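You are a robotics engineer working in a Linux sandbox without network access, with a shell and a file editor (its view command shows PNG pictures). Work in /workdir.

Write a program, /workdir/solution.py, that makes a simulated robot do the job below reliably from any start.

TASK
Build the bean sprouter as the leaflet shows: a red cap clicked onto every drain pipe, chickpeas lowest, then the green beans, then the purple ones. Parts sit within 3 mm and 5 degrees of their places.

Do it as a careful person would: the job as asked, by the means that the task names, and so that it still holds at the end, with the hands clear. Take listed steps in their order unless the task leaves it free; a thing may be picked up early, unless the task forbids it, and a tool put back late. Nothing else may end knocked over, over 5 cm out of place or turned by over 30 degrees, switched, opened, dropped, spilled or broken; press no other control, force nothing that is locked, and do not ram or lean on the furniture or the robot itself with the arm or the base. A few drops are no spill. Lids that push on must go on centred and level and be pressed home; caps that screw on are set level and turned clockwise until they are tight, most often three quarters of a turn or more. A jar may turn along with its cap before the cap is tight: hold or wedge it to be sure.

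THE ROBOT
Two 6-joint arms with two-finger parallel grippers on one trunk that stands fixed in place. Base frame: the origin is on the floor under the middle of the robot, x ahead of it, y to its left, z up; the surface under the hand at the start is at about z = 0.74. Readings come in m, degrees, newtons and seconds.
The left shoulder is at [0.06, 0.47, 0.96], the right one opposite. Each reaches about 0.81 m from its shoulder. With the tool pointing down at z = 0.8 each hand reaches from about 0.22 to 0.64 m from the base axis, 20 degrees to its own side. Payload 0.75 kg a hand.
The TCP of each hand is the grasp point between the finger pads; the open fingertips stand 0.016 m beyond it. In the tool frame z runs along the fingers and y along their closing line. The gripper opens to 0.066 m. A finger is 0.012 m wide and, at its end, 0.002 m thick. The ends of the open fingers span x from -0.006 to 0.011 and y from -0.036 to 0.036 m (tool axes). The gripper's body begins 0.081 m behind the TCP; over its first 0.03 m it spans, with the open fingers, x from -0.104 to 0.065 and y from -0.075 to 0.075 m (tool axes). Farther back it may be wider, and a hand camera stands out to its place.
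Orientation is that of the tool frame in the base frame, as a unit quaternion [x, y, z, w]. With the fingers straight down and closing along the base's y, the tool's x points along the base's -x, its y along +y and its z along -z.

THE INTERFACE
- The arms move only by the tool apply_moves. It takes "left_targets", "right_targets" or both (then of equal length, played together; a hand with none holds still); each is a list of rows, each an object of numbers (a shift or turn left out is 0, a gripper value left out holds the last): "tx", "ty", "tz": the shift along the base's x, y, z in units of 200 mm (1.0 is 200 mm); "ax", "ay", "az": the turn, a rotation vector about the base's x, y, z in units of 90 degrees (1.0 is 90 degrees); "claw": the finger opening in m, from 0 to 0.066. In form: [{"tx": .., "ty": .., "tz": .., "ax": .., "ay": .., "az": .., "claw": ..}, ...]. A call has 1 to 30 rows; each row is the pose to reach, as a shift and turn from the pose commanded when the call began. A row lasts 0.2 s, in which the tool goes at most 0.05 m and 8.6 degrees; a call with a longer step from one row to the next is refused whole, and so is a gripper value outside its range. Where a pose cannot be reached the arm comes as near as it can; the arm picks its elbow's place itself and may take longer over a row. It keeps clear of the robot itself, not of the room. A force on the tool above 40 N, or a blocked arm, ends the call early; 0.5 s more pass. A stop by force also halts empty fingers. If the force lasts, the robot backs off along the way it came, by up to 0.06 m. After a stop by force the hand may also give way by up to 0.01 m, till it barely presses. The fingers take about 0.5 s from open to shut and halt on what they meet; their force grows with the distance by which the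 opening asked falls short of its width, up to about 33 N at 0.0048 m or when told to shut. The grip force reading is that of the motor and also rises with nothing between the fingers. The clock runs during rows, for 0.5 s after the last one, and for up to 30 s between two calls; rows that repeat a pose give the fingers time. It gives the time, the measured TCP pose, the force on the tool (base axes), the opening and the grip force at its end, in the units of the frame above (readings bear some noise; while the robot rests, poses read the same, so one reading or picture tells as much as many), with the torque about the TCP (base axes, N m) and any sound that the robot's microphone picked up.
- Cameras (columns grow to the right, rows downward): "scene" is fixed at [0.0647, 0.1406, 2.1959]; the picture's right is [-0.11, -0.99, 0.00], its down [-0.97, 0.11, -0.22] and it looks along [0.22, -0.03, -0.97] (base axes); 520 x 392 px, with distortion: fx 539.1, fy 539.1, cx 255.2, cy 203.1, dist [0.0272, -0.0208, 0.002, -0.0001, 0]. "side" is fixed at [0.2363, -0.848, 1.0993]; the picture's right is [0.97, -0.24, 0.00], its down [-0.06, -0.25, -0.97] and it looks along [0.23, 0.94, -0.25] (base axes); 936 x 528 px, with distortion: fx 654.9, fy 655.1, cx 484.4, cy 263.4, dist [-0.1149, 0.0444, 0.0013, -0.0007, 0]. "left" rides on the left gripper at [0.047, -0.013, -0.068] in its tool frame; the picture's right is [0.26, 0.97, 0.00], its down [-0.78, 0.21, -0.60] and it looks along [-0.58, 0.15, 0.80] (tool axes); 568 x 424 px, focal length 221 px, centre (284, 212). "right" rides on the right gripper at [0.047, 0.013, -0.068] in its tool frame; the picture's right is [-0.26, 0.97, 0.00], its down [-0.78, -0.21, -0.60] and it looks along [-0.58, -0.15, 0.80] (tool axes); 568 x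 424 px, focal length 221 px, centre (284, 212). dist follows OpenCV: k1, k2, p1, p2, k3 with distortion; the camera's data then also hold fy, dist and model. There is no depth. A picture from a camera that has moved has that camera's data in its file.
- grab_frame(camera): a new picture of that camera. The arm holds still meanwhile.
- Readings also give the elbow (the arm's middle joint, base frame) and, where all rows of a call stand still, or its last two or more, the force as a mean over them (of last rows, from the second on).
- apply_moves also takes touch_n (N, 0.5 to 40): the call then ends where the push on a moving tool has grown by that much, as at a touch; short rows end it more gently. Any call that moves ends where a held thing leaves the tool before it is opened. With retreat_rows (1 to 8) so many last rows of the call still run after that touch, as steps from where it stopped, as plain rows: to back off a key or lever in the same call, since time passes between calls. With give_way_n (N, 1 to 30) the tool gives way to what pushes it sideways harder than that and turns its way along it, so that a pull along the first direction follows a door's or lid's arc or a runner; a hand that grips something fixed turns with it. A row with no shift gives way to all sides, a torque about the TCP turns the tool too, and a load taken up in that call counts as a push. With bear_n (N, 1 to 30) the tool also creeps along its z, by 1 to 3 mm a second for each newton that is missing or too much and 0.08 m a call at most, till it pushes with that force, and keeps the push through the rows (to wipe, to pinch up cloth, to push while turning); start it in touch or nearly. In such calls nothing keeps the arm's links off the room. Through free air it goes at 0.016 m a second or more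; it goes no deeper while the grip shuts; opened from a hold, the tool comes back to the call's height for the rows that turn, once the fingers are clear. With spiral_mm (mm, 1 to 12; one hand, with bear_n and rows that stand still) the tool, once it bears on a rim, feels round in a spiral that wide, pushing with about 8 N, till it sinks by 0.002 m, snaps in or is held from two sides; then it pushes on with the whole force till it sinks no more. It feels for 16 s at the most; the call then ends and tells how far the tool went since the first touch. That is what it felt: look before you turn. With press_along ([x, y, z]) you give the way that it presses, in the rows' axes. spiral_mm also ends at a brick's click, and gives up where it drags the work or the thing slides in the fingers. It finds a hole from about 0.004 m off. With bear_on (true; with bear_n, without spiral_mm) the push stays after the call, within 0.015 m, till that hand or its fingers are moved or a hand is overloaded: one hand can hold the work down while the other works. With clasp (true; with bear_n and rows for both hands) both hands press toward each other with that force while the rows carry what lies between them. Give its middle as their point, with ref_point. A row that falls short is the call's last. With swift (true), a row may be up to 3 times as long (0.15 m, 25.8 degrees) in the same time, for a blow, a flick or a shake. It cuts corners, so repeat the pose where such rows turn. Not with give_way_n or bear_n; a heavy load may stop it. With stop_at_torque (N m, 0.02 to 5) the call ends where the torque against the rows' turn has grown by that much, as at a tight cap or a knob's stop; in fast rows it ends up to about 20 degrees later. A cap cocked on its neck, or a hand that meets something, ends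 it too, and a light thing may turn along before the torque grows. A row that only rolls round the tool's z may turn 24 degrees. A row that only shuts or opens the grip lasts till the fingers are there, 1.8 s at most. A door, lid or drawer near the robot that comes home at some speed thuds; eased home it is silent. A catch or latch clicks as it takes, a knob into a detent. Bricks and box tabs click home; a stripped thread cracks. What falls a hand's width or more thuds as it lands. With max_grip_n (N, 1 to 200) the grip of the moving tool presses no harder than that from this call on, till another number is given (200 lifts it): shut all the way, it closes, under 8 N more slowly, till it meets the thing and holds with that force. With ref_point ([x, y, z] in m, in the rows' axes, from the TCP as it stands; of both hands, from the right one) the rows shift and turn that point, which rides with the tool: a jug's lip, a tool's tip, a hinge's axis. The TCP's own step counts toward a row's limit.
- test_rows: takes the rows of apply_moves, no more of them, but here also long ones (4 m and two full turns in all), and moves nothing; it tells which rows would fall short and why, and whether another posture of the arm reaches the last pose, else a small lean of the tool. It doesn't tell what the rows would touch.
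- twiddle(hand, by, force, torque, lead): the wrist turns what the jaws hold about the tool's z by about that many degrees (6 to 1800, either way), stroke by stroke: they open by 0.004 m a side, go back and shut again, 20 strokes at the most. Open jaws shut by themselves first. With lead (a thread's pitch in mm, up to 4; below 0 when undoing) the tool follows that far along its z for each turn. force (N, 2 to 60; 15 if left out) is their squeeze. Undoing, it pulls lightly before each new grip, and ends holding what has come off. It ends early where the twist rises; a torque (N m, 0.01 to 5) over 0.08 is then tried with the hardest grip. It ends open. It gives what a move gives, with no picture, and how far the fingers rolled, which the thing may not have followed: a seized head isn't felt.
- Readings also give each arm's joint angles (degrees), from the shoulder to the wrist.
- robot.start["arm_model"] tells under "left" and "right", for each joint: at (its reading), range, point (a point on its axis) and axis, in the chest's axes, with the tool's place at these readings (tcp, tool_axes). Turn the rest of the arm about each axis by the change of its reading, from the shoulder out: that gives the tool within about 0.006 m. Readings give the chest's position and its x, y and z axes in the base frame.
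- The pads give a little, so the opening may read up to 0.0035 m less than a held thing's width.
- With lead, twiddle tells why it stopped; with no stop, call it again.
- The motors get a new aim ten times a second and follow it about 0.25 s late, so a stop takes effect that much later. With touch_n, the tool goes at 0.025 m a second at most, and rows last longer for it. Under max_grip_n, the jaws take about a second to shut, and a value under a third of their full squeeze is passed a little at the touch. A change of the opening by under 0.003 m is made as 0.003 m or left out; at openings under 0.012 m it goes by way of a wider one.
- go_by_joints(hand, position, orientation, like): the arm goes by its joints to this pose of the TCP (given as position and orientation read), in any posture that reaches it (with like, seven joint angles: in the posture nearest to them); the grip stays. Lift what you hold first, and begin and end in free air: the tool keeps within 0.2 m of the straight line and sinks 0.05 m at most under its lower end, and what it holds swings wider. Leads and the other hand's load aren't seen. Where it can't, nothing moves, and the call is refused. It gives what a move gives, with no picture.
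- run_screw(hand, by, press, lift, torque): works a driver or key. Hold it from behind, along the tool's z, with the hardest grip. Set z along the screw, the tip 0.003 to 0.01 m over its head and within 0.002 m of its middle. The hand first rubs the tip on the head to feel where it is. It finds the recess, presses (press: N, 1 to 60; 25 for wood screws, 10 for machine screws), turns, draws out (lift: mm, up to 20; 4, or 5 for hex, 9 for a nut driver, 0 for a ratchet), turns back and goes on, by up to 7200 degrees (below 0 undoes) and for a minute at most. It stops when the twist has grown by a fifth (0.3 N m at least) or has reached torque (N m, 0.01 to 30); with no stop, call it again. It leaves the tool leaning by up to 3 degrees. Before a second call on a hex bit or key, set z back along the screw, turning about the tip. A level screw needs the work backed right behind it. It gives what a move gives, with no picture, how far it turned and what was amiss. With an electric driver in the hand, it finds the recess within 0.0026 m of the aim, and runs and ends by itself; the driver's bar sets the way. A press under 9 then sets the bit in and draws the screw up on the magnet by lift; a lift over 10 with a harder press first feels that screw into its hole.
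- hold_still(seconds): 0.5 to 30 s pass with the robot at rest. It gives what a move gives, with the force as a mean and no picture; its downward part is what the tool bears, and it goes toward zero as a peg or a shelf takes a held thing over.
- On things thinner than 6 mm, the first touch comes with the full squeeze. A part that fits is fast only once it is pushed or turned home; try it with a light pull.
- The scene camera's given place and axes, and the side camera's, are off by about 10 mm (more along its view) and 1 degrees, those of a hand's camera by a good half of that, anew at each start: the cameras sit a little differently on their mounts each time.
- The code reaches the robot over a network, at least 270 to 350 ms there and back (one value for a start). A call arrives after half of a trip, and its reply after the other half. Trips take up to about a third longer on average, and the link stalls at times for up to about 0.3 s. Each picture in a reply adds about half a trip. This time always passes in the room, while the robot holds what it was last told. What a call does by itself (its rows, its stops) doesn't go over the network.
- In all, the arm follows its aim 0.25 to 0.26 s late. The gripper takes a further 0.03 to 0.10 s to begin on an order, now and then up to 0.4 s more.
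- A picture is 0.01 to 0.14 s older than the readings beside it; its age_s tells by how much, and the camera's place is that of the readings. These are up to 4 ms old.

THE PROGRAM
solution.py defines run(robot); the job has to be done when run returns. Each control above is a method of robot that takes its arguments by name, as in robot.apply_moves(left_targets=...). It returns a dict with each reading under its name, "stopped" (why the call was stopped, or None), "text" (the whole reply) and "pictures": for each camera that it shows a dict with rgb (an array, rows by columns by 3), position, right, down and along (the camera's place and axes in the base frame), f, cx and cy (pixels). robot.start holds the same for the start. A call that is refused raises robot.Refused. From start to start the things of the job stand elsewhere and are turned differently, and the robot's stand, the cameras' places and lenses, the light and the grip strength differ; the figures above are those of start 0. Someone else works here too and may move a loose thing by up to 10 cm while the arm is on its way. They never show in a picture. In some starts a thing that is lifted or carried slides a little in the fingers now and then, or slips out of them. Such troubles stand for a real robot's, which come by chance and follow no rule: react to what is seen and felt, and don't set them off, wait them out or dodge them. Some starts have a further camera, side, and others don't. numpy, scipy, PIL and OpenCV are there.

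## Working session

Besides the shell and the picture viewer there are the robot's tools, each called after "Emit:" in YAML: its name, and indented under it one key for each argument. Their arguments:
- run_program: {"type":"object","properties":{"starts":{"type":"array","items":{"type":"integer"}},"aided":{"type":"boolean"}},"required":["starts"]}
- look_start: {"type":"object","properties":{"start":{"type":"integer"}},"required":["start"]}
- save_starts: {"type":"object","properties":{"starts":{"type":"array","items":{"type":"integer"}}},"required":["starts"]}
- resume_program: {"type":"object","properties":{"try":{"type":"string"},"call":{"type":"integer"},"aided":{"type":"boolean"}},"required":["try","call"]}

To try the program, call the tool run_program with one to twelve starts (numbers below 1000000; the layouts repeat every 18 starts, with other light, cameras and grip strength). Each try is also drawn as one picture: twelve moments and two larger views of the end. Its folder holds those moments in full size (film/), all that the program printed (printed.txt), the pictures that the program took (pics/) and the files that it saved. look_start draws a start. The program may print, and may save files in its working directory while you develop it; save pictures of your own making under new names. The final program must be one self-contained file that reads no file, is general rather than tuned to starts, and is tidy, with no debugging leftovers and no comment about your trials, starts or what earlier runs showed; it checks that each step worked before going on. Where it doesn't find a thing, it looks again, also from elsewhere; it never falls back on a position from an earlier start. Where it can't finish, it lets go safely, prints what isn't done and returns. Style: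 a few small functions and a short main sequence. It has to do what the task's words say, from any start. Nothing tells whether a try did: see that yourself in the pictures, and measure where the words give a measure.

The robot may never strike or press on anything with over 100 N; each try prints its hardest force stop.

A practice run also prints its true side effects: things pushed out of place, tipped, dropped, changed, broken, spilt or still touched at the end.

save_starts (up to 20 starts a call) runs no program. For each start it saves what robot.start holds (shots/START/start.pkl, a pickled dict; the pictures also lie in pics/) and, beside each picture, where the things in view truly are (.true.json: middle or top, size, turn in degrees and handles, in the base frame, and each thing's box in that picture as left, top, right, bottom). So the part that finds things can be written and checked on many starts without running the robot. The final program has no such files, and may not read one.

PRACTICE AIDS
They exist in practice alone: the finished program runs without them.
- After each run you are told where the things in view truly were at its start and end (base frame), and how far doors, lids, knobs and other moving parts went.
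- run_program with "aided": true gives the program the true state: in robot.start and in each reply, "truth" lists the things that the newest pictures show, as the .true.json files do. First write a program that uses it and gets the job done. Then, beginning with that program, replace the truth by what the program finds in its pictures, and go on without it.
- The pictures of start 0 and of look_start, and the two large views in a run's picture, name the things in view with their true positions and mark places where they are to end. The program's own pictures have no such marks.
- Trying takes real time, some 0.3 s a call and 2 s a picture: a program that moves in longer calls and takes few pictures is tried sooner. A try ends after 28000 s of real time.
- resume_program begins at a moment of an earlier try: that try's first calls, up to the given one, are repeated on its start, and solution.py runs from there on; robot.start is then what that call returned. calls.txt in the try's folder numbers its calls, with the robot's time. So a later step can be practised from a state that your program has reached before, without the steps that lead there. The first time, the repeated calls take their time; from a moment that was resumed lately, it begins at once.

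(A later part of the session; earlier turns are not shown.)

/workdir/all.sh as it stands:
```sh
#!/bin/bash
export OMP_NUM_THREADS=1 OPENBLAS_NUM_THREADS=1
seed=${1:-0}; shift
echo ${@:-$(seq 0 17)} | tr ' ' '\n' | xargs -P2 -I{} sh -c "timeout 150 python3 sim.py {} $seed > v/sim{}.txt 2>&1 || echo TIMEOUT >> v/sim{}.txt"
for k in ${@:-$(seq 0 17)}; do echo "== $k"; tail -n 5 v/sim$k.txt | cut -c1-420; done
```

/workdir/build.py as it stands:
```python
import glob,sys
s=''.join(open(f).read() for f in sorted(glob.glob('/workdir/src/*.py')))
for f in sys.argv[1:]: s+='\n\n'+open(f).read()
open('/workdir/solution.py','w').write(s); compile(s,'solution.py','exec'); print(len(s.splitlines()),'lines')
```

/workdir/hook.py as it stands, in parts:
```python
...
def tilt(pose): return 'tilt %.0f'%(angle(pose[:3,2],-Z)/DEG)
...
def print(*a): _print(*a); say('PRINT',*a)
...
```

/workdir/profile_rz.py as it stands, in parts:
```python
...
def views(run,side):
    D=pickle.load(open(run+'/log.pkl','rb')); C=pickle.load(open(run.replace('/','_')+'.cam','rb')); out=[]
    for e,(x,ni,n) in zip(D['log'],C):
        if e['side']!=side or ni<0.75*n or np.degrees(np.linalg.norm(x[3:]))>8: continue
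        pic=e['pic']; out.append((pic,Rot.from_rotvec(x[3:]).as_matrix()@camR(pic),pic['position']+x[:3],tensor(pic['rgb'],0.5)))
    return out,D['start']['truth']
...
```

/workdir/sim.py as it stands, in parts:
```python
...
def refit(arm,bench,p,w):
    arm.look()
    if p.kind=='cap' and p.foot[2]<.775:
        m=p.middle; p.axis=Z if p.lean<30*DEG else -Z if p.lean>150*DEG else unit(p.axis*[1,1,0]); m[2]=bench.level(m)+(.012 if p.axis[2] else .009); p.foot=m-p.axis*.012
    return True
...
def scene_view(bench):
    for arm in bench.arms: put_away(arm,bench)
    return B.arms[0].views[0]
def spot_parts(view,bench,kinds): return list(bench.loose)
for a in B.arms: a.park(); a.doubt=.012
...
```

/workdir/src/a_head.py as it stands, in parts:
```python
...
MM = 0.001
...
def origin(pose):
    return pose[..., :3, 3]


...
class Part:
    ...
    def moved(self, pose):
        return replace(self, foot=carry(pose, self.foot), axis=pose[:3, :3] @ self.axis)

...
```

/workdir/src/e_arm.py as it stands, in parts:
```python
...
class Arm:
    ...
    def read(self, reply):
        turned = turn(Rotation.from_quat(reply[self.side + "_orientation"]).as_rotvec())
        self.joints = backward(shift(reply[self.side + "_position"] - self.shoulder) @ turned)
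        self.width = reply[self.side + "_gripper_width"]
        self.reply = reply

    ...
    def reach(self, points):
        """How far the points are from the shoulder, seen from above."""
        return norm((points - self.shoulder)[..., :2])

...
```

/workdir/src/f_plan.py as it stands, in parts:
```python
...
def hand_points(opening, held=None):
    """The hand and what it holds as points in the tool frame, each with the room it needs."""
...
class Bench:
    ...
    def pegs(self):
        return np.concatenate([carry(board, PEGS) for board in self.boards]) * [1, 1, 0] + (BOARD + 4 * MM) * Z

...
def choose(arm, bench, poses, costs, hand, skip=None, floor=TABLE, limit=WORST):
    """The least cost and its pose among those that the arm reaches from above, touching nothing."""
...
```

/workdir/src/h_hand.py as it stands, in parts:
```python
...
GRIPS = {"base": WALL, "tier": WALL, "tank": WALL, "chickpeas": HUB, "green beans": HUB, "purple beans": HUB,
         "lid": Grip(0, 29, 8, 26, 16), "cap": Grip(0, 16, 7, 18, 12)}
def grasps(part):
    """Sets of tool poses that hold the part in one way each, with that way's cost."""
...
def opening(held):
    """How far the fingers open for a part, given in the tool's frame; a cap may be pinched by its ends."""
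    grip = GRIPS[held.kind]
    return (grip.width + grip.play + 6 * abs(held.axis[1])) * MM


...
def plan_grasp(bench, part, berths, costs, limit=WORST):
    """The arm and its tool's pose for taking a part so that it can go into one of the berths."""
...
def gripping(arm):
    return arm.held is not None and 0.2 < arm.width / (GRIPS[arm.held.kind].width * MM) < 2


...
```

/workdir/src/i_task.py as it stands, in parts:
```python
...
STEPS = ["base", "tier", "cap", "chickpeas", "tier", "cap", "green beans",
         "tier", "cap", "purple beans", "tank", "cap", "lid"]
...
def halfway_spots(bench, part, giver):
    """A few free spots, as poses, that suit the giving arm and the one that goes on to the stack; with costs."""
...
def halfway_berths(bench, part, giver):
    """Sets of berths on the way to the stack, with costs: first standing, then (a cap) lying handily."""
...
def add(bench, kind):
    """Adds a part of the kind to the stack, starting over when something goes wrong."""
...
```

```bash
cd /workdir; export OMP_NUM_THREADS=1 OPENBLAS_NUM_THREADS=1; cat > t10.py <<'E'
import sys; k,seed,upto=sys.argv[1:4]; sys.argv=['',k,seed,'-i']
try: exec(open('sim.py').read())
except SystemExit: pass
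for kind in STEPS[:int(upto)]: add(B,kind)
print([(p.kind,(p.middle/MM).round().tolist()) for p in B.loose+B.stack[:1]])
for c in [p for p in B.loose if p.kind=='cap']:
    refit(B.arms[0],B,c,0)
    arm=min(B.arms,key=lambda a:a.reach(c.foot)); print(c.middle/MM,c.axis*10,arm.reach(c.foot))
    print([(tilt(poses[0])[5:],round(float(choose(arm,B,poses,cost,hand_points(opening(c.moved(inv(poses[0])))),c)[0]),1)) for poses,cost in grasps(c)])
    sp,co=halfway_spots(B,c,arm); print((origin(sp[::24])/MM).tolist(),co[::24])
    for berths,costs in halfway_berths(B,c,arm):
        t=time.time(); r=plan_grasp(B,c,berths,costs); print(len(berths),costs.min(),r[0] and r[0].side,time.time()-t)
E
timeout 200 python3 t10.py 0 0 8 | cut -c1-620 | head -70
```

```text
[('tier', [608.0, 437.0, 774.0]), ('tier', [422.0, 414.0, 774.0]), ('purple beans', [412.0, -108.0, 766.0]), ('tank', [399.0, 271.0, 774.0]), ('lid', [431.0, -287.0, 770.0]), ('cap', [311.0, 320.0, 761.0]), ('cap', [337.0, -159.0, 761.0]), ('cap', [258.0, -159.0, 749.0]), ('tier', [608.0, 437.0, 774.0]), ('chickpeas', [557.0, -108.0, 766.0]), ('green beans', [599.0, -272.0, 766.0]), ('tier', [422.0, 414.0, 774.0]), ('purple beans', [412.0, -108.0, 766.0]), ('tank', [399.0, 271.0, 774.0]), ('lid', [431.0, -287.0, 770.0]), ('cap', [311.0, 320.0, 761.0]), ('cap', [337.0, -159.0, 761.0]), ('cap', [258.0, -159.0, 749.
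[311. 320. 761.] [-6.5 -7.6  0. ] 0.29469171695699464
[('0', inf), ('0', inf), ('0', inf), ('0', inf), ('10', inf), ('10', inf), ('10', inf), ('10', inf), ('10', inf), ('10', inf), ('10', inf), ('10', inf), ('20', inf), ('20', inf), ('20', inf), ('20', inf), ('20', inf), ('20', inf), ('20', inf), ('20', inf), ('28', inf), ('28', inf), ('28', inf), ('28', inf), ('28', inf), ('28', inf), ('28', inf), ('28', inf), ('35', inf), ('35', inf), ('35', inf), ('35', inf), ('35', inf), ('35', inf), ('35', inf), ('35', inf), ('42', inf), ('42', inf), ('42', inf), ('42', inf), ('42', inf), ('42', inf), ('42', inf), ('42', inf), ('47', inf), ('47', inf), ('47', inf), ('47', inf)]
[[280.0, 170.0000000000006, 740.0], [330.00000000000006, 170.0000000000006, 740.0], [440.00000000000017, 135.00000000000057, 740.0], [390.0000000000001, 150.00000000000057, 740.0], [285.0, 495.00000000000085, 740.0], [520.0000000000002, 360.00000000000074, 752.0]] [0.  0.1 0.1 0.2 0.3 0.3]
864 0.0 None 1.5421152114868164
864 1.0042705953744933 None 1.5803358554840088
[ 337. -159.  761.] [9.7 2.5 0. ] 0.4065275937312484
[('0', 4.7), ('0', inf), ('0', 4.9), ('0', inf), ('10', 3.5), ('10', inf), ('10', inf), ('10', inf), ('10', inf), ('10', inf), ('10', 3.5), ('10', inf), ('20', 3.2), ('20', inf), ('20', inf), ('20', inf), ('20', inf), ('20', inf), ('20', 3.3), ('20', inf), ('28', 4.7), ('28', inf), ('28', inf), ('28', inf), ('28', inf), ('28', inf), ('28', inf), ('28', inf), ('35', 6.7), ('35', inf), ('35', inf), ('35', inf), ('35', inf), ('35', inf), ('35', inf), ('35', inf), ('42', inf), ('42', inf), ('42', inf), ('42', inf), ('42', inf), ('42', inf), ('42', inf), ('42', inf), ('47', inf), ('47', inf), ('47', inf), ('47', inf)]
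[[340.00000000000006, -194.99999999999972, 752.0], [280.0, -349.9999999999999, 740.0], [530.0000000000002, -354.9999999999999, 740.0], [330.00000000000006, -354.9999999999999, 740.0], [320.00000000000006, -144.9999999999997, 752.0], [315.00000000000006, -294.99999999999983, 752.0]] [0.  0.1 0.2 0.2 0.2 0.2]
864 0.0 None 2.3428215980529785
864 0.1968263050251661 right 2.8267321586608887
[ 258. -159.  749.] [9.9 1.  0. ] 0.3613431668256544
[('0', 0.9), ('0', inf), ('0', 1.0), ('0', inf), ('10', inf), ('10', 5.4), ('10', 2.5), ('10', inf), ('10', 2.4), ('10', inf), ('10', inf), ('10', 5.4), ('20', inf), ('20', inf), ('20', inf), ('20', inf), ('20', inf), ('20', inf), ('20', inf), ('20', inf), ('28', inf), ('28', inf), ('28', inf), ('28', inf), ('28', inf), ('28', inf), ('28', inf), ('28', inf), ('35', inf), ('35', inf), ('35', inf), ('35', inf), ('35', inf), ('35', inf), ('35', inf), ('35', inf), ('42', inf), ('42', inf), ('42', inf), ('42', inf), ('42', inf), ('42', inf), ('42', inf), ('42', inf), ('47', inf), ('47', inf), ('47', inf), ('47', inf)]
[[280.0, -349.9999999999999, 740.0], [330.00000000000006, -229.99999999999974, 752.0], [530.0000000000002, -354.9999999999999, 740.0], [330.00000000000006, -354.9999999999999, 740.0], [315.00000000000006, -294.99999999999983, 752.0], [315.00000000000006, -64.99999999999962, 752.0]] [0.  0.1 0.1 0.1 0.1 0.2]
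864 0.0 None 2.1163270473480225
864 0.1397764246740337 right 1.7976195812225342
[311. 320. 761.] [-6.5 -7.6  0. ] 0.29469171695699464
[('0', inf), ('0', inf), ('0', inf), ('0', inf), ('10', inf), ('10', inf), ('10', inf), ('10', inf), ('10', inf), ('10', inf), ('10', inf), ('10', inf), ('20', inf), ('20', inf), ('20', inf), ('20', inf), ('20', inf), ('20', inf), ('20', inf), ('20', inf), ('28', inf), ('28', inf), ('28', inf), ('28', inf), ('28', inf), ('28', inf), ('28', inf), ('28', inf), ('35', inf), ('35', inf), ('35', inf), ('35', inf), ('35', inf), ('35', inf), ('35', inf), ('35', inf), ('42', inf), ('42', inf), ('42', inf), ('42', inf), ('42', inf), ('42', inf), ('42', inf), ('42', inf), ('47', inf), ('47', inf), ('47', inf), ('47', inf)]
[[280.0, 170.0000000000006, 740.0], [330.00000000000006, 170.0000000000006, 740.0], [440.00000000000017, 135.00000000000057, 740.0], [390.0000000000001, 150.00000000000057, 740.0], [285.0, 495.00000000000085, 740.0], [520.0000000000002, 360.00000000000074, 752.0]] [0.  0.1 0.1 0.2 0.3 0.3]
864 0.0 None 1.5552425384521484
864 1.0042705953744933 None 1.561896800994873
[ 337. -159.  761.] [9.7 2.5 0. ] 0.4065275937312484
[('0', 4.8), ('0', inf), ('0', 4.9), ('0', inf), ('10', 3.5), ('10', inf), ('10', inf), ('10', inf), ('10', inf), ('10', inf), ('10', 3.5), ('10', inf), ('20', 3.1), ('20', inf), ('20', inf), ('20', inf), ('20', inf), ('20', inf), ('20', 3.2), ('20', inf), ('28', 4.4), ('28', inf), ('28', inf), ('28', inf), ('28', inf), ('28', inf), ('28', inf), ('28', inf), ('35', inf), ('35', inf), ('35', inf), ('35', inf), ('35', inf), ('35', inf), ('35', inf), ('35', inf), ('42', inf), ('42', inf), ('42', inf), ('42', inf), ('42', inf), ('42', inf), ('42', inf), ('42', inf), ('47', inf), ('47', inf), ('47', inf), ('47', inf)]
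[[340.00000000000006, -194.99999999999972, 752.0], [280.0, -349.9999999999999, 740.0], [530.0000000000002, -354.9999999999999, 740.0], [330.00000000000006, -354.9999999999999, 740.0], [320.00000000000006, -144.9999999999997, 752.0], [315.00000000000006, -294.99999999999983, 752.0]] [0.  0.1 0.2 0.2 0.2 0.2]
864 0.0 None 2.3215107917785645
864 0.19638885730709185 right 2.7892279624938965
[ 258. -159.  749.] [9.9 1.  0. ] 0.3613431668256544
[('0', 0.9), ('0', inf), ('0', 1.0), ('0', inf), ('10', inf), ('10', 5.4), ('10', 2.5), ('10', inf), ('10', 2.4), ('10', inf), ('10', inf), ('10', 5.4), ('20', inf), ('20', inf), ('20', inf), ('20', inf), ('20', inf), ('20', inf), ('20', inf), ('20', inf), ('28', inf), ('28', inf), ('28', inf), ('28', inf), ('28', inf), ('28', inf), ('28', inf), ('28', inf), ('35', inf), ('35', inf), ('35', inf), ('35', inf), ('35', inf), ('35', inf), ('35', inf), ('35', inf), ('42', inf), ('42', inf), ('42', inf), ('42', inf), ('42', inf), ('42', inf), ('42', inf), ('42', inf), ('47', inf), ('47', inf), ('47', inf), ('47', inf)]
[[280.0, -349.9999999999999, 740.0], [330.00000000000006, -229.99999999999974, 752.0], [530.0000000000002, -354.9999999999999, 740.0], [330.00000000000006, -354.9999999999999, 740.0], [315.00000000000006, -294.99999999999983, 752.0], [315.00000000000006, -64.99999999999962, 752.0]] [0.  0.1 0.1 0.1 0.1 0.2]
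864 0.0 None 2.057918071746826
864 0.1397764246740337 right 1.6026101112365723
[311. 320. 761.] [-6.5 -7.6  0. ] 0.29469171695699464
[('0', inf), ('0', inf), ('0', inf), ('0', inf), ('10', inf), ('10', inf), ('10', inf), ('10', inf), ('10', inf), ('10', inf), ('10', inf), ('10', inf), ('20', inf), ('20', inf), ('20', inf), ('20', inf), ('20', inf), ('20', inf), ('20', inf), ('20', inf), ('28', inf), ('28', inf), ('28', inf), ('28', inf), ('28', inf), ('28', inf), ('28', inf), ('28', inf), ('35', inf), ('35', inf), ('35', inf), ('35', inf), ('35', inf), ('35', inf), ('35', inf), ('35', inf), ('42', inf), ('42', inf), ('42', inf), ('42', inf), ('42', inf), ('42', inf), ('42', inf), ('42', inf), ('47', inf), ('47', inf), ('47', inf), ('47', inf)]
[[280.0, 170.0000000000006, 740.0], [330.00000000000006, 170.0000000000006, 740.0], [440.00000000000017, 135.00000000000057, 740.0], [390.0000000000001, 150.00000000000057, 740.0], [285.0, 495.00000000000085, 740.0], [520.0000000000002, 360.00000000000074, 752.0]] [0.  0.1 0.1 0.2 0.3 0.3]
864 0.0 None 1.3891932964324951
864 1.0042705953744933 None 1.398932933807373
[299. 262. 761.] [-1.2  9.9  0. ] 0.32587383308723344
[('0', inf), ('0', inf), ('0', inf), ('0', inf), ('10', inf), ('10', inf), ('10', inf), ('10', inf), ('10', inf), ('10', inf), ('10', inf), ('10', inf), ('20', inf), ('20', inf), ('20', inf), ('20', inf), ('20', inf), ('20', inf), ('20', inf), ('20', inf), ('28', inf), ('28', inf), ('28', inf), ('28', inf), ('28', inf), ('28', inf), ('28', inf), ('28', inf), ('35', inf), ('35', inf), ('35', inf), ('35', inf), ('35', inf), ('35', inf), ('35', inf), ('35', inf), ('42', inf), ('42', inf), ('42', inf), ('42', inf), ('42', inf), ('42', inf), ('42', inf), ('42', inf), ('47', inf), ('47', inf), ('47', inf), ('47', inf)]
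[[275.0, 185.0000000000006, 740.0], [325.00000000000006, 170.0000000000006, 740.0], [440.00000000000017, 135.00000000000057, 740.0], [375.0000000000001, 155.00000000000057, 740.0], [285.0, 495.00000000000085, 740.0], [520.0000000000002, 360.00000000000074, 752.0]] [0.  0.2 0.2 0.3 0.4 0.4]
864 0.0 None 1.890333890914917
864 1.097093709326102 None 1.9056615829467773
[ 337. -159.  761.] [9.7 2.5 0. ] 0.4065275937312484
[('0', 4.8), ('0', inf), ('0', 4.9), ('0', inf), ('10', 3.5), ('10', inf), ('10', inf), ('10', inf), ('10', inf), ('10', inf), ('10', 3.5), ('10', inf), ('20', 3.1), ('20', inf), ('20', inf), ('20', inf), ('20', inf), ('20', inf), ('20', 3.2), ('20', inf), ('28', 4.4), ('28', inf), ('28', inf), ('28', inf), ('28', inf), ('28', inf), ('28', inf), ('28', inf), ('35', inf), ('35', inf), ('35', inf), ('35', inf), ('35', inf), ('35', inf), ('35', inf), ('35', inf), ('42', inf), ('42', inf), ('42', inf), ('42', inf), ('42', inf), ('42', inf), ('42', inf), ('42', inf), ('47', inf), ('47', inf), ('47', inf), ('47', inf)]
[[340.00000000000006, -194.99999999999972, 752.0], [280.0, -349.9999999999999, 740.0], [530.0000000000002, -354.9999999999999, 740.0], [330.00000000000006, -354.9999999999999, 740.0], [320.00000000000006, -144.9999999999997, 752.0], [315.00000000000006, -294.99999999999983, 752.0]] [0.  0.1 0.2 0.2 0.2 0.2]
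864 0.0 None 2.119180202484131
864 0.19638885730709202 right 2.575190782546997
[ 258. -159.  749.] [9.9 1.  0. ] 0.3613431668256544
[('0', 0.9), ('0', inf), ('0', 1.0), ('0', inf), ('10', inf), ('10', 5.4), ('10', 2.5), ('10', inf), ('10', 2.4), ('10', inf), ('10', inf), ('10', 5.4), ('20', inf), ('20', inf), ('20', inf), ('20', inf), ('20', inf), ('20', inf), ('20', inf), ('20', inf), ('28', inf), ('28', inf), ('28', inf), ('28', inf), ('28', inf), ('28', inf), ('28', inf), ('28', inf), ('35', inf), ('35', inf), ('35', inf), ('35', inf), ('35', inf), ('35', inf), ('35', inf), ('35', inf), ('42', inf), ('42', inf), ('42', inf), ('42', inf), ('42', inf), ('42', inf), ('42', inf), ('42', inf), ('47', inf), ('47', inf), ('47', inf), ('47', inf)]
[[280.0, -349.9999999999999, 740.0], [330.00000000000006, -229.99999999999974, 752.0], [530.0000000000002, -354.9999999999999, 740.0], [330.00000000000006, -354.9999999999999, 740.0], [315.00000000000006, -294.99999999999983, 752.0], [315.00000000000006, -64.99999999999962, 752.0]] [0.  0.1 0.1 0.1 0.1 0.2]
864 0.0 None 1.9144539833068848
864 0.1397764246740337 right 1.6059036254882812
[311. 320. 761.] [-6.5 -7.6  0. ] 0.29469171695699464
[('0', inf), ('0', inf), ('0', inf), ('0', inf), ('10', inf), ('10', inf), ('10', inf), ('10', inf), ('10', inf), ('10', inf), ('10', inf), ('10', inf), ('20', inf), ('20', inf), ('20', inf), ('20', inf), ('20', inf), ('20', inf), ('20', inf), ('20', inf), ('28', inf), ('28', inf), ('28', inf), ('28', inf), ('28', inf), ('28', inf), ('28', inf), ('28', inf), ('35', inf), ('35', inf), ('35', inf), ('35', inf), ('35', inf), ('35', inf), ('35', inf), ('35', inf), ('42', inf), ('42', inf), ('42', inf), ('42', inf), ('42', inf), ('42', inf), ('42', inf), ('42', inf), ('47', inf), ('47', inf), ('47', inf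), ('47', inf)]
[[280.0, 170.0000000000006, 740.0], [330.00000000000006, 170.0000000000006, 740.0], [440.00000000000017, 135.00000000000057, 740.0], [390.0000000000001, 150.00000000000057, 740.0], [285.0, 495.00000000000085, 740.0], [520.0000000000002, 360.00000000000074, 752.0]] [0.  0.1 0.1 0.2 0.3 0.3]
864 0.0 None 1.4220707416534424
864 1.0042705953744933 None 1.4140019416809082
[299. 262. 761.] [-1.2  9.9  0. ] 0.32587383308723344
[('0', inf), ('0', inf), ('0', inf), ('0', inf), ('10', inf), ('10', inf), ('10', inf), ('10', inf), ('10', inf), ('10', inf), ('10', inf), ('10', inf), ('20', inf), ('20', inf), ('20', inf), ('20', inf), ('20', inf), ('20', inf), ('20', inf), ('20', inf), ('28', inf), ('28', inf), ('28', inf), ('28', inf), ('28', inf), ('28', inf), ('28', inf), ('28', inf), ('35', inf), ('35', inf), ('35', inf), ('35', inf), ('35', inf), ('35', inf), ('35', inf), ('35', inf), ('42', inf), ('42', inf), ('42', inf), ('42', inf), ('42', inf), ('42', inf), ('42', inf), ('42', inf), ('47', inf), ('47', inf), ('47', inf), ('47', inf)]
[[275.0, 185.0000000000006, 740.0], [325.00000000000006, 170.0000000000006, 740.0], [440.00000000000017, 135.00000000000057, 740.0], [375.0000000000001, 155.00000000000057, 740.0], [285.0, 495.00000000000085, 740.0], [520.0000000000002, 360.00000000000074, 752.0]] [0.  0.2 0.2 0.3 0.4 0.4]
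864 0.0 None 1.9086062908172607
864 1.097093709326102 None 1.9093501567840576
[ 337. -159.  761.] [9.7 2.5 0. ] 0.4065275937312484
[('0', 4.8), ('0', inf), ('0', 4.9), ('0', inf), ('10', 3.5), ('10', inf), ('10', inf), ('10', inf), ('10', inf), ('10', inf), ('10', 3.5), ('10', inf), ('20', 3.1), ('20', inf), ('20', inf), ('20', inf), ('20', inf), ('20', inf), ('20', 3.2), ('20', inf), ('28', 4.4), ('28', inf), ('28', inf), ('28', inf), ('28', inf), ('28', inf), ('28', inf), ('28', inf), ('35', inf), ('35', inf), ('35', inf), ('35', inf), ('35', inf), ('35', inf), ('35', inf), ('35', inf), ('42', inf), ('42', inf), ('42', inf), ('42', inf), ('42', inf), ('42', inf), ('42', inf), ('42', inf), ('47', inf), ('47', inf), ('47', inf), ('47', inf)]
[[340.00000000000006, -194.99999999999972, 752.0], [280.0, -349.9999999999999, 740.0], [530.0000000000002, -354.9999999999999, 740.0], [330.00000000000006, -354.9999999999999, 740.0], [320.00000000000006, -144.9999999999997, 752.0], [315.00000000000006, -294.99999999999983, 752.0]] [0.  0.1 0.2 0.2 0.2 0.2]
864 0.0 None 2.1268484592437744
864 0.19638885730709202 right 2.598454713821411
[ 258. -159.  749.] [9.9 1.  0. ] 0.3613431668256544
[('0', 0.9), ('0', inf), ('0', 1.0), ('0', inf), ('10', inf), ('10', 5.4), ('10', 2.5), ('10', inf), ('10', 2.4), ('10', inf), ('10', inf), ('10', 5.4), ('20', inf), ('20', inf), ('20', inf), ('20', inf), ('20', inf), ('20', inf), ('20', inf), ('20', inf), ('28', inf), ('28', inf), ('28', inf), ('28', inf), ('28', inf), ('28', inf), ('28', inf), ('28', inf), ('35', inf), ('35', inf), ('35', inf), ('35', inf), ('35', inf), ('35', inf), ('35', inf), ('35', inf), ('42', inf), ('42', inf), ('42', inf), ('42', inf), ('42', inf), ('42', inf), ('42', inf), ('42', inf), ('47', inf), ('47', inf), ('47', inf),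 ('47', inf)]
[[280.0, -349.9999999999999, 740.0], [330.00000000000006, -229.99999999999974, 752.0], [530.0000000000002, -354.9999999999999, 740.0], [330.00000000000006, -354.9999999999999, 740.0], [315.00000000000006, -294.99999999999983, 752.0], [315.00000000000006, -64.99999999999962, 752.0]] [0.  0.1 0.1 0.1 0.1 0.2]
864 0.0 None 1.9127838611602783
```

```bash
cd /workdir; export OMP_NUM_THREADS=1 OPENBLAS_NUM_THREADS=1; python3 - <<'E'
def sub(f,a,b):
    s=open(f).read(); assert s.count(a)==1,(f,a,s.count(a)); open(f,'w').write(s.replace(a,b))
sub('sim.py',"    return B.arms[0].views[0]\n","    v=copy.copy(B.arms[0].views[0]); v.joints=None; return v\n")
E
time ./all.sh 0 0 4 7 5
```

```text
== 0
0 site [330.  45.] calls 356 time 859 cpu 18 bas:l0/0.1 tie:l0/0.1 cap:NoneNone/0.1 cap:l35/0.4 cap:l0/0.1 chi:r10/0.1 tie:l0/0.1 cap:NoneNone/0.1 cap:r28/0.3 cap:r10/0.1 gre:r10/0.1 tie:l0/0.1 cap:NoneNone/0.1 cap:l35/0.2 cap:l0/0.1 pur:r10/0.1 tan:l0/0.1 cap:NoneNone/0.1 cap:r28/0.2 cap:r10/0.1 lid:r20/0.0
== 4
cap: no way to take the cap
cap: no way to take the cap
cap: no way to take the cap
FAILED the cap could not be put in
4 site [330.  45.] calls 360 time 874 cpu 21 bas:l20/0.1 tie:l0/0.1 cap:NoneNone/0.1 cap:NoneNone/0.1 cap:r10/0.1 cap:NoneNone/0.1 cap:r28/0.2 cap:r0/0.1 chi:r10/0.1 tie:l0/0.1 cap:NoneNone/0.1 cap:NoneNone/0.1 cap:NoneNone/0.1 cap:NoneNone/0.1 cap:l28/0.2 cap:l0/0.1 gre:r10/0.0 tie:l10/0.1 cap:NoneNone/0.1 cap:NoneNone/0.1 cap:NoneNone/0.1 cap:NoneNone/0.0 cap:l35/0.2 cap:l0/0.0 pur:r10/0.1 tan:l0/0.1 cap:NoneNone/0
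== 7
7 site [320.  40.] calls 380 time 928 cpu 19 bas:l0/0.1 tie:l0/0.1 cap:NoneNone/0.0 cap:NoneNone/0.1 cap:l20/0.1 cap:NoneNone/0.1 cap:l28/0.2 cap:l0/0.0 chi:r10/0.1 tie:l11/0.1 cap:NoneNone/0.0 cap:l28/0.2 cap:l0/0.1 gre:r10/0.1 tie:l11/0.1 cap:NoneNone/0.1 cap:r28/0.3 cap:r10/0.1 pur:r10/0.1 tan:l0/0.1 cap:NoneNone/0.1 cap:r28/0.3 cap:r10/0.1 lid:r20/0.0
== 5
cap: no way to take the cap
cap: the cap does not sit in its place
cap: no way to take the cap
FAILED the cap could not be put in
5 site [ 320. -125.] calls 587 time 1342 cpu 32 bas:r0/0.1 tie:l20/0.1 cap:NoneNone/0.0 cap:r28/0.1 cap:r0/0.0 chi:r0/0.0 tie:l20/0.1 cap:NoneNone/0.1 cap:r28/0.3 cap:r0/0.1 gre:r0/0.1 tie:l31/0.1 cap:NoneNone/0.1 cap:NoneNone/0.2 cap:l0/0.2 cap:NoneNone/0.1 cap:l28/0.3 cap:NoneNone/0.2 cap:l0/0.0 cap:NoneNone/0.2 cap:l0/0.1 cap:NoneNone/0.2 cap:l0/0.1 cap:NoneNone/0.2 cap:l0/0.0 cap:NoneNone/0.1 cap:l0/0.0 cap:NoneN
real	0m54.881s
user	1m27.608s
sys	0m5.136s
```

```bash
cd /workdir; export OMP_NUM_THREADS=1 OPENBLAS_NUM_THREADS=1; python3 - <<'E'
def sub(f,a,b):
    s=open(f).read(); assert s.count(a)==1,(f,a,s.count(a)); open(f,'w').write(s.replace(a,b))
sub('src/h_hand.py',"    return arm.held is not None and 0.2 < arm.width / (GRIPS[arm.held.kind].width * MM) < 2\n","    return arm.held is not None and 0.2 * GRIPS[arm.held.kind].width < arm.width / MM < GRIPS[arm.held.kind].width + 9\n")
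E
python3 build.py hook.py
```

```text
1415 lines
```

Emit:
run_program:
  starts: [0,7,8,12]
  aided: true

```text
start 0: the program crashed; ended at 210 s after 83 calls; force stops 0; side effects: none; picture: runs/014_start0/film.png
truly, at the start (base frame, m): sprouter base middle [0.481, 0.062, 0.762], turned -106.0 degrees; sprouter tier middle [0.608, 0.437, 0.774], turned -146.0 degrees; chickpea sieve middle [0.557, -0.108, 0.766], turned -90.0 degrees; sprouter tier middle [0.543, 0.249, 0.774], turned -99.0 degrees; mung bean sieve middle [0.599, -0.272, 0.766], turned -14.0 degrees; sprouter tier middle [0.422, 0.414, 0.774], turned -99.0 degrees; adzuki bean sieve middle [0.412, -0.108, 0.766], turned -90.0 degrees; water tank middle [0.399, 0.271, 0.774], turned -99.0 degrees; sprouter lid middle [0.431, -0.287, 0.77], turned -4.0 degrees; siphon cap middle [0.311, 0.32, 0.761], turned -179.0 degrees; siphon cap middle [0.299, 0.262, 0.761], turned -117.0 degrees; siphon cap middle [0.337, -0.159, 0.761], turned -139.0 degrees; siphon cap middle [0.258, -0.159, 0.749], turned 179.0 degrees; dark bamboo board middle [0.457, -0.18, 0.75], turned -90.0 degrees; light bamboo board middle [0.455, 0.335, 0.75], turned -99.0 degrees
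truly, at the end (base frame, m): sprouter base middle [0.331, 0.041, 0.762], turned -127.0 degrees; sprouter tier middle [0.608, 0.437, 0.774], turned -146.0 degrees; chickpea sieve middle [0.557, -0.108, 0.766], turned -90.0 degrees; sprouter tier middle [0.543, 0.249, 0.774], turned -99.0 degrees; mung bean sieve middle [0.599, -0.272, 0.766], turned -14.0 degrees; sprouter tier middle [0.422, 0.414, 0.774], turned -99.0 degrees; adzuki bean sieve middle [0.412, -0.108, 0.766], turned -90.0 degrees; water tank middle [0.399, 0.271, 0.774], turned -99.0 degrees; sprouter lid middle [0.431, -0.287, 0.77], turned -4.0 degrees; siphon cap middle [0.311, 0.32, 0.761], turned -179.0 degrees; siphon cap middle [0.299, 0.262, 0.761], turned -117.0 degrees; siphon cap middle [0.337, -0.159, 0.761], turned -139.0 degrees; siphon cap middle [0.258, -0.159, 0.749], turned 179.0 degrees; dark bamboo board middle [0.457, -0.18, 0.75], turned -90.0 degrees; light bamboo board middle [0.455, 0.335, 0.75], turned -99.0 degrees; sprouter leaflet middle [0.774, 0.079, 0.873], turned -90.0 degrees
 "solution.py", line 1394, in snap
    arms=[{k:(bare(v) if k=='held' else [(w.free,w.focal,w.centre) for w in v] if k=='views' else v) for k,v in a.__dict__.items() if k not in('robot','reply')} for a in bench.arms])); dump(bench.robot)
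                                                                                                                                                                                         ~~~~^^^^^^^^^^^^^
  File "solution.py", line 1405, in dump
    def dump(spy): pickle.dump(dict(log=LOG,moves=MOVES,start={k:v for k,v in spy.start.items() if k!='pictures'},extra=EXTRA,snap=SNAP),open('log.pkl','wb'))
                   ~~~~~~~~~~~^^^^^^^^^^^^^^^^^^^^^^^^^^^^^^^^^^^^^^^^^^^^^^^^^^^^^^^^^^^^^^^^^^^^^^^^^^^^^^^^^^^^^^^^^^^^^^^^^^^^^^^^^^^^^^^^^^^^^^^^^^^^^^^^
_pickle.PicklingError: Can't pickle <class '<run_path>.Part'>: import of module '<run_path>' failed

Traceback (most recent call last):
  File "solution.py", line 1413, in run
    dump(spy); print('calls',spy.n,'pics',len(LOG),'real %.0f'%(time.time()-T0))
    ~~~~^^^^^
  File "solution.py", line 1405, in dump
    def dump(spy): pickle.dump(dict(log=LOG,moves=MOVES,start={k:v for k,v in spy.start.items() if k!='pictures'},extra=EXTRA,snap=SNAP),open('log.pkl','wb'))
                   ~~~~~~~~~~~^^^^^^^^^^^^^^^^^^^^^^^^^^^^^^^^^^^^^^^^^^^^^^^^^^^^^^^^^^^^^^^^^^^^^^^^^^^^^^^^^^^^^^^^^^^^^^^^^^^^^^^^^^^^^^^^^^^^^^^^^^^^^^^^
_pickle.PicklingError: Can't pickle <class '<run_path>.Part'>: import of module '<run_path>' failed

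start 7: the program crashed; ended at 214 s after 85 calls; force stops 0; side effects: none; picture: runs/014_start7/film.png
truly, at the start (base frame, m): sprouter base middle [0.474, 0.069, 0.762], turned -98.0 degrees; sprouter tier middle [0.565, 0.474, 0.771], turned 5.0 degrees; chickpea sieve middle [0.541, -0.145, 0.766], turned -93.0 degrees; sprouter tier middle [0.557, 0.238, 0.774], turned -90.0 degrees; mung bean sieve middle [0.543, -0.256, 0.766], turned -90.0 degrees; sprouter tier middle [0.424, 0.472, 0.771], turned -8.0 degrees; adzuki bean sieve middle [0.369, -0.125, 0.766], turned -90.0 degrees; water tank middle [0.396, 0.215, 0.774], turned 89.0 degrees; sprouter lid middle [0.398, -0.256, 0.77], turned -90.0 degrees; siphon cap middle [0.382, 0.308, 0.761], turned 49.0 degrees; siphon cap middle [0.413, 0.354, 0.761], turned 85.0 degrees; siphon cap middle [0.295, -0.22, 0.761], turned 98.0 degrees; siphon cap middle [0.3, -0.302, 0.761], turned -47.0 degrees; light bamboo board middle [0.457, 0.31, 0.75], turned -90.0 degrees; dark bamboo board middle [0.444, -0.184, 0.75], turned -90.0 degrees
truly, at the end (base frame, m): sprouter base middle [0.324, 0.038, 0.762], turned -124.0 degrees; sprouter tier middle [0.565, 0.474, 0.771], turned 5.0 degrees; chickpea sieve middle [0.541, -0.145, 0.766], turned -93.0 degrees; sprouter tier middle [0.557, 0.238, 0.774], turned -90.0 degrees; mung bean sieve middle [0.543, -0.256, 0.766], turned -90.0 degrees; sprouter tier middle [0.424, 0.472, 0.771], turned -8.0 degrees; adzuki bean sieve middle [0.369, -0.125, 0.766], turned -90.0 degrees; water tank middle [0.396, 0.215, 0.774], turned 89.0 degrees; sprouter lid middle [0.398, -0.256, 0.77], turned -90.0 degrees; siphon cap middle [0.382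, 0.308, 0.761], turned 49.0 degrees; siphon cap middle [0.413, 0.354, 0.761], turned 85.0 degrees; siphon cap middle [0.295, -0.22, 0.761], turned 98.0 degrees; siphon cap middle [0.3, -0.302, 0.761], turned -47.0 degrees; dark bamboo board middle [0.444, -0.184, 0.75], turned -90.0 degrees; light bamboo board middle [0.457, 0.31, 0.75], turned -90.0 degrees
 "solution.py", line 1394, in snap
    arms=[{k:(bare(v) if k=='held' else [(w.free,w.focal,w.centre) for w in v] if k=='views' else v) for k,v in a.__dict__.items() if k not in('robot','reply')} for a in bench.arms])); dump(bench.robot)
                                                                                                                                                                                         ~~~~^^^^^^^^^^^^^
  File "solution.py", line 1405, in dump
    def dump(spy): pickle.dump(dict(log=LOG,moves=MOVES,start={k:v for k,v in spy.start.items() if k!='pictures'},extra=EXTRA,snap=SNAP),open('log.pkl','wb'))
                   ~~~~~~~~~~~^^^^^^^^^^^^^^^^^^^^^^^^^^^^^^^^^^^^^^^^^^^^^^^^^^^^^^^^^^^^^^^^^^^^^^^^^^^^^^^^^^^^^^^^^^^^^^^^^^^^^^^^^^^^^^^^^^^^^^^^^^^^^^^^
_pickle.PicklingError: Can't pickle <class '<run_path>.Part'>: import of module '<run_path>' failed

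Traceback (most recent call last):
  File "solution.py", line 1413, in run
    dump(spy); print('calls',spy.n,'pics',len(LOG),'real %.0f'%(time.time()-T0))
    ~~~~^^^^^
  File "solution.py", line 1405, in dump
    def dump(spy): pickle.dump(dict(log=LOG,moves=MOVES,start={k:v for k,v in spy.start.items() if k!='pictures'},extra=EXTRA,snap=SNAP),open('log.pkl','wb'))
                   ~~~~~~~~~~~^^^^^^^^^^^^^^^^^^^^^^^^^^^^^^^^^^^^^^^^^^^^^^^^^^^^^^^^^^^^^^^^^^^^^^^^^^^^^^^^^^^^^^^^^^^^^^^^^^^^^^^^^^^^^^^^^^^^^^^^^^^^^^^^
_pickle.PicklingError: Can't pickle <class '<run_path>.Part'>: import of module '<run_path>' failed

start 8: the program crashed; ended at 216 s after 83 calls; force stops 0; side effects: none; picture: runs/014_start8/film.png
truly, at the start (base frame, m): sprouter base middle [0.485, 0.063, 0.762], turned 78.0 degrees; sprouter tier middle [0.607, 0.382, 0.774], turned -90.0 degrees; chickpea sieve middle [0.607, -0.108, 0.766], turned -90.0 degrees; sprouter tier middle [0.607, 0.238, 0.774], turned -90.0 degrees; mung bean sieve middle [0.658, -0.295, 0.766], turned -47.0 degrees; sprouter tier middle [0.439, 0.446, 0.774], turned -144.0 degrees; adzuki bean sieve middle [0.462, -0.108, 0.766], turned -90.0 degrees; water tank middle [0.456, 0.278, 0.774], turned 104.0 degrees; sprouter lid middle [0.476, -0.255, 0.77], turned -137.0 degrees; siphon cap middle [0.581, 0.471, 0.749], turned -2.0 degrees; siphon cap middle [0.362, 0.23, 0.764], turned -90.0 degrees; siphon cap middle [0.349, -0.128, 0.761], turned -124.0 degrees; siphon cap middle [0.342, -0.277, 0.761], turned 118.0 degrees; dark bamboo board middle [0.507, -0.18, 0.75], turned -90.0 degrees; light bamboo board middle [0.507, 0.31, 0.75], turned -90.0 degrees
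truly, at the end (base frame, m): sprouter base middle [0.38, 0.04, 0.762], turned 76.0 degrees; sprouter tier middle [0.607, 0.382, 0.774], turned -90.0 degrees; chickpea sieve middle [0.607, -0.108, 0.766], turned -90.0 degrees; sprouter tier middle [0.607, 0.238, 0.774], turned -90.0 degrees; mung bean sieve middle [0.658, -0.295, 0.766], turned -47.0 degrees; sprouter tier middle [0.439, 0.446, 0.774], turned -144.0 degrees; adzuki bean sieve middle [0.462, -0.108, 0.766], turned -90.0 degrees; water tank middle [0.456, 0.278, 0.774], turned 104.0 degrees; sprouter lid middle [0.476, -0.255, 0.77], turned -137.0 degrees; siphon cap middle [0.581, 0.471, 0.749], turned -2.0 degrees; siphon cap middle [0.362, 0.23, 0.764], turned -90.0 degrees; siphon cap middle [0.349, -0.128, 0.761], turned -124.0 degrees; siphon cap middle [0.342, -0.277, 0.761], turned 118.0 degrees; dark bamboo board middle [0.507, -0.18, 0.75], turned -90.0 degrees; light bamboo board middle [0.507, 0.31, 0.75], turned -90.0 degrees; sprouter leaflet middle [0.831, 0.049, 0.873], turned -98.0 degrees
 "solution.py", line 1394, in snap
    arms=[{k:(bare(v) if k=='held' else [(w.free,w.focal,w.centre) for w in v] if k=='views' else v) for k,v in a.__dict__.items() if k not in('robot','reply')} for a in bench.arms])); dump(bench.robot)
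                                                                                                                                                                                         ~~~~^^^^^^^^^^^^^
  File "solution.py", line 1405, in dump
    def dump(spy): pickle.dump(dict(log=LOG,moves=MOVES,start={k:v for k,v in spy.start.items() if k!='pictures'},extra=EXTRA,snap=SNAP),open('log.pkl','wb'))
                   ~~~~~~~~~~~^^^^^^^^^^^^^^^^^^^^^^^^^^^^^^^^^^^^^^^^^^^^^^^^^^^^^^^^^^^^^^^^^^^^^^^^^^^^^^^^^^^^^^^^^^^^^^^^^^^^^^^^^^^^^^^^^^^^^^^^^^^^^^^^
_pickle.PicklingError: Can't pickle <class '<run_path>.Part'>: import of module '<run_path>' failed

Traceback (most recent call last):
  File "solution.py", line 1413, in run
    dump(spy); print('calls',spy.n,'pics',len(LOG),'real %.0f'%(time.time()-T0))
    ~~~~^^^^^
  File "solution.py", line 1405, in dump
    def dump(spy): pickle.dump(dict(log=LOG,moves=MOVES,start={k:v for k,v in spy.start.items() if k!='pictures'},extra=EXTRA,snap=SNAP),open('log.pkl','wb'))
                   ~~~~~~~~~~~^^^^^^^^^^^^^^^^^^^^^^^^^^^^^^^^^^^^^^^^^^^^^^^^^^^^^^^^^^^^^^^^^^^^^^^^^^^^^^^^^^^^^^^^^^^^^^^^^^^^^^^^^^^^^^^^^^^^^^^^^^^^^^^^
_pickle.PicklingError: Can't pickle <class '<run_path>.Part'>: import of module '<run_path>' failed

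start 12: the program crashed; ended at 258 s after 105 calls; force stops 0; side effects: none; picture: runs/014_start12/film.png
truly, at the start (base frame, m): sprouter base middle [0.497, -0.045, 0.762], turned 101.0 degrees; sprouter tier middle [0.582, 0.349, 0.774], turned 6.0 degrees; chickpea sieve middle [0.533, -0.26, 0.766], turned 178.0 degrees; sprouter tier middle [0.557, 0.138, 0.774], turned -90.0 degrees; mung bean sieve middle [0.609, -0.392, 0.766], turned -157.0 degrees; sprouter tier middle [0.412, 0.282, 0.774], turned -90.0 degrees; adzuki bean sieve middle [0.368, -0.216, 0.766], turned 88.0 degrees; water tank middle [0.412, 0.138, 0.774], turned -90.0 degrees; sprouter lid middle [0.402, -0.39, 0.77], turned 166.0 degrees; siphon cap middle [0.374, 0.371, 0.749], turned -41.0 degrees; siphon cap middle [0.294, 0.228, 0.761], turned 64.0 degrees; siphon cap middle [0.263, -0.251, 0.752], turned 175.0 degrees; siphon cap middle [0.303, -0.447, 0.749], turned -4.0 degrees; light bamboo board middle [0.457, 0.21, 0.75], turned -90.0 degrees; dark bamboo board middle [0.457, -0.28, 0.75], turned -90.0 degrees
truly, at the end (base frame, m): sprouter base middle [0.331, -0.009, 0.762], turned 52.0 degrees; sprouter tier middle [0.582, 0.349, 0.774], turned 6.0 degrees; chickpea sieve middle [0.533, -0.26, 0.766], turned 178.0 degrees; sprouter tier middle [0.557, 0.138, 0.774], turned -90.0 degrees; mung bean sieve middle [0.609, -0.392, 0.766], turned -157.0 degrees; sprouter tier middle [0.412, 0.282, 0.774], turned -90.0 degrees; adzuki bean sieve middle [0.368, -0.216, 0.766], turned 88.0 degrees; water tank middle [0.412, 0.138, 0.774], turned -90.0 degrees; sprouter lid middle [0.402, -0.39, 0.77], turned 166.0 degrees; siphon cap middle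 [0.374, 0.371, 0.749], turned -41.0 degrees; siphon cap middle [0.294, 0.228, 0.761], turned 64.0 degrees; siphon cap middle [0.263, -0.251, 0.752], turned 175.0 degrees; siphon cap middle [0.303, -0.447, 0.749], turned -4.0 degrees; light bamboo board middle [0.457, 0.21, 0.75], turned -90.0 degrees; dark bamboo board middle [0.457, -0.28, 0.75], turned -90.0 degrees; sprouter leaflet middle [0.771, -0.028, 0.873], turned -90.0 degrees
base: the right arm was stopped: stopped in row 5 (right hand): the arm was blocked; the commanded pose is now the measured one
 "solution.py", line 1394, in snap
    arms=[{k:(bare(v) if k=='held' else [(w.free,w.focal,w.centre) for w in v] if k=='views' else v) for k,v in a.__dict__.items() if k not in('robot','reply')} for a in bench.arms])); dump(bench.robot)
                                                                                                                                                                                         ~~~~^^^^^^^^^^^^^
  File "solution.py", line 1405, in dump
    def dump(spy): pickle.dump(dict(log=LOG,moves=MOVES,start={k:v for k,v in spy.start.items() if k!='pictures'},extra=EXTRA,snap=SNAP),open('log.pkl','wb'))
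                   ~~~~~~~~~~~^^^^^^^^^^^^^^^^^^^^^^^^^^^^^^^^^^^^^^^^^^^^^^^^^^^^^^^^^^^^^^^^^^^^^^^^^^^^^^^^^^^^^^^^^^^^^^^^^^^^^^^^^^^^^^^^^^^^^^^^^^^^^^^^
_pickle.PicklingError: Can't pickle <class '<run_path>.Part'>: import of module '<run_path>' failed

Traceback (most recent call last):
  File "solution.py", line 1413, in run
    dump(spy); print('calls',spy.n,'pics',len(LOG),'real %.0f'%(time.time()-T0))
    ~~~~^^^^^
  File "solution.py", line 1405, in dump
    def dump(spy): pickle.dump(dict(log=LOG,moves=MOVES,start={k:v for k,v in spy.start.items() if k!='pictures'},extra=EXTRA,snap=SNAP),open('log.pkl','wb'))
                   ~~~~~~~~~~~^^^^^^^^^^^^^^^^^^^^^^^^^^^^^^^^^^^^^^^^^^^^^^^^^^^^^^^^^^^^^^^^^^^^^^^^^^^^^^^^^^^^^^^^^^^^^^^^^^^^^^^^^^^^^^^^^^^^^^^^^^^^^^^^
_pickle.PicklingError: Can't pickle <class '<run_path>.Part'>: import of module '<run_path>' failed
```

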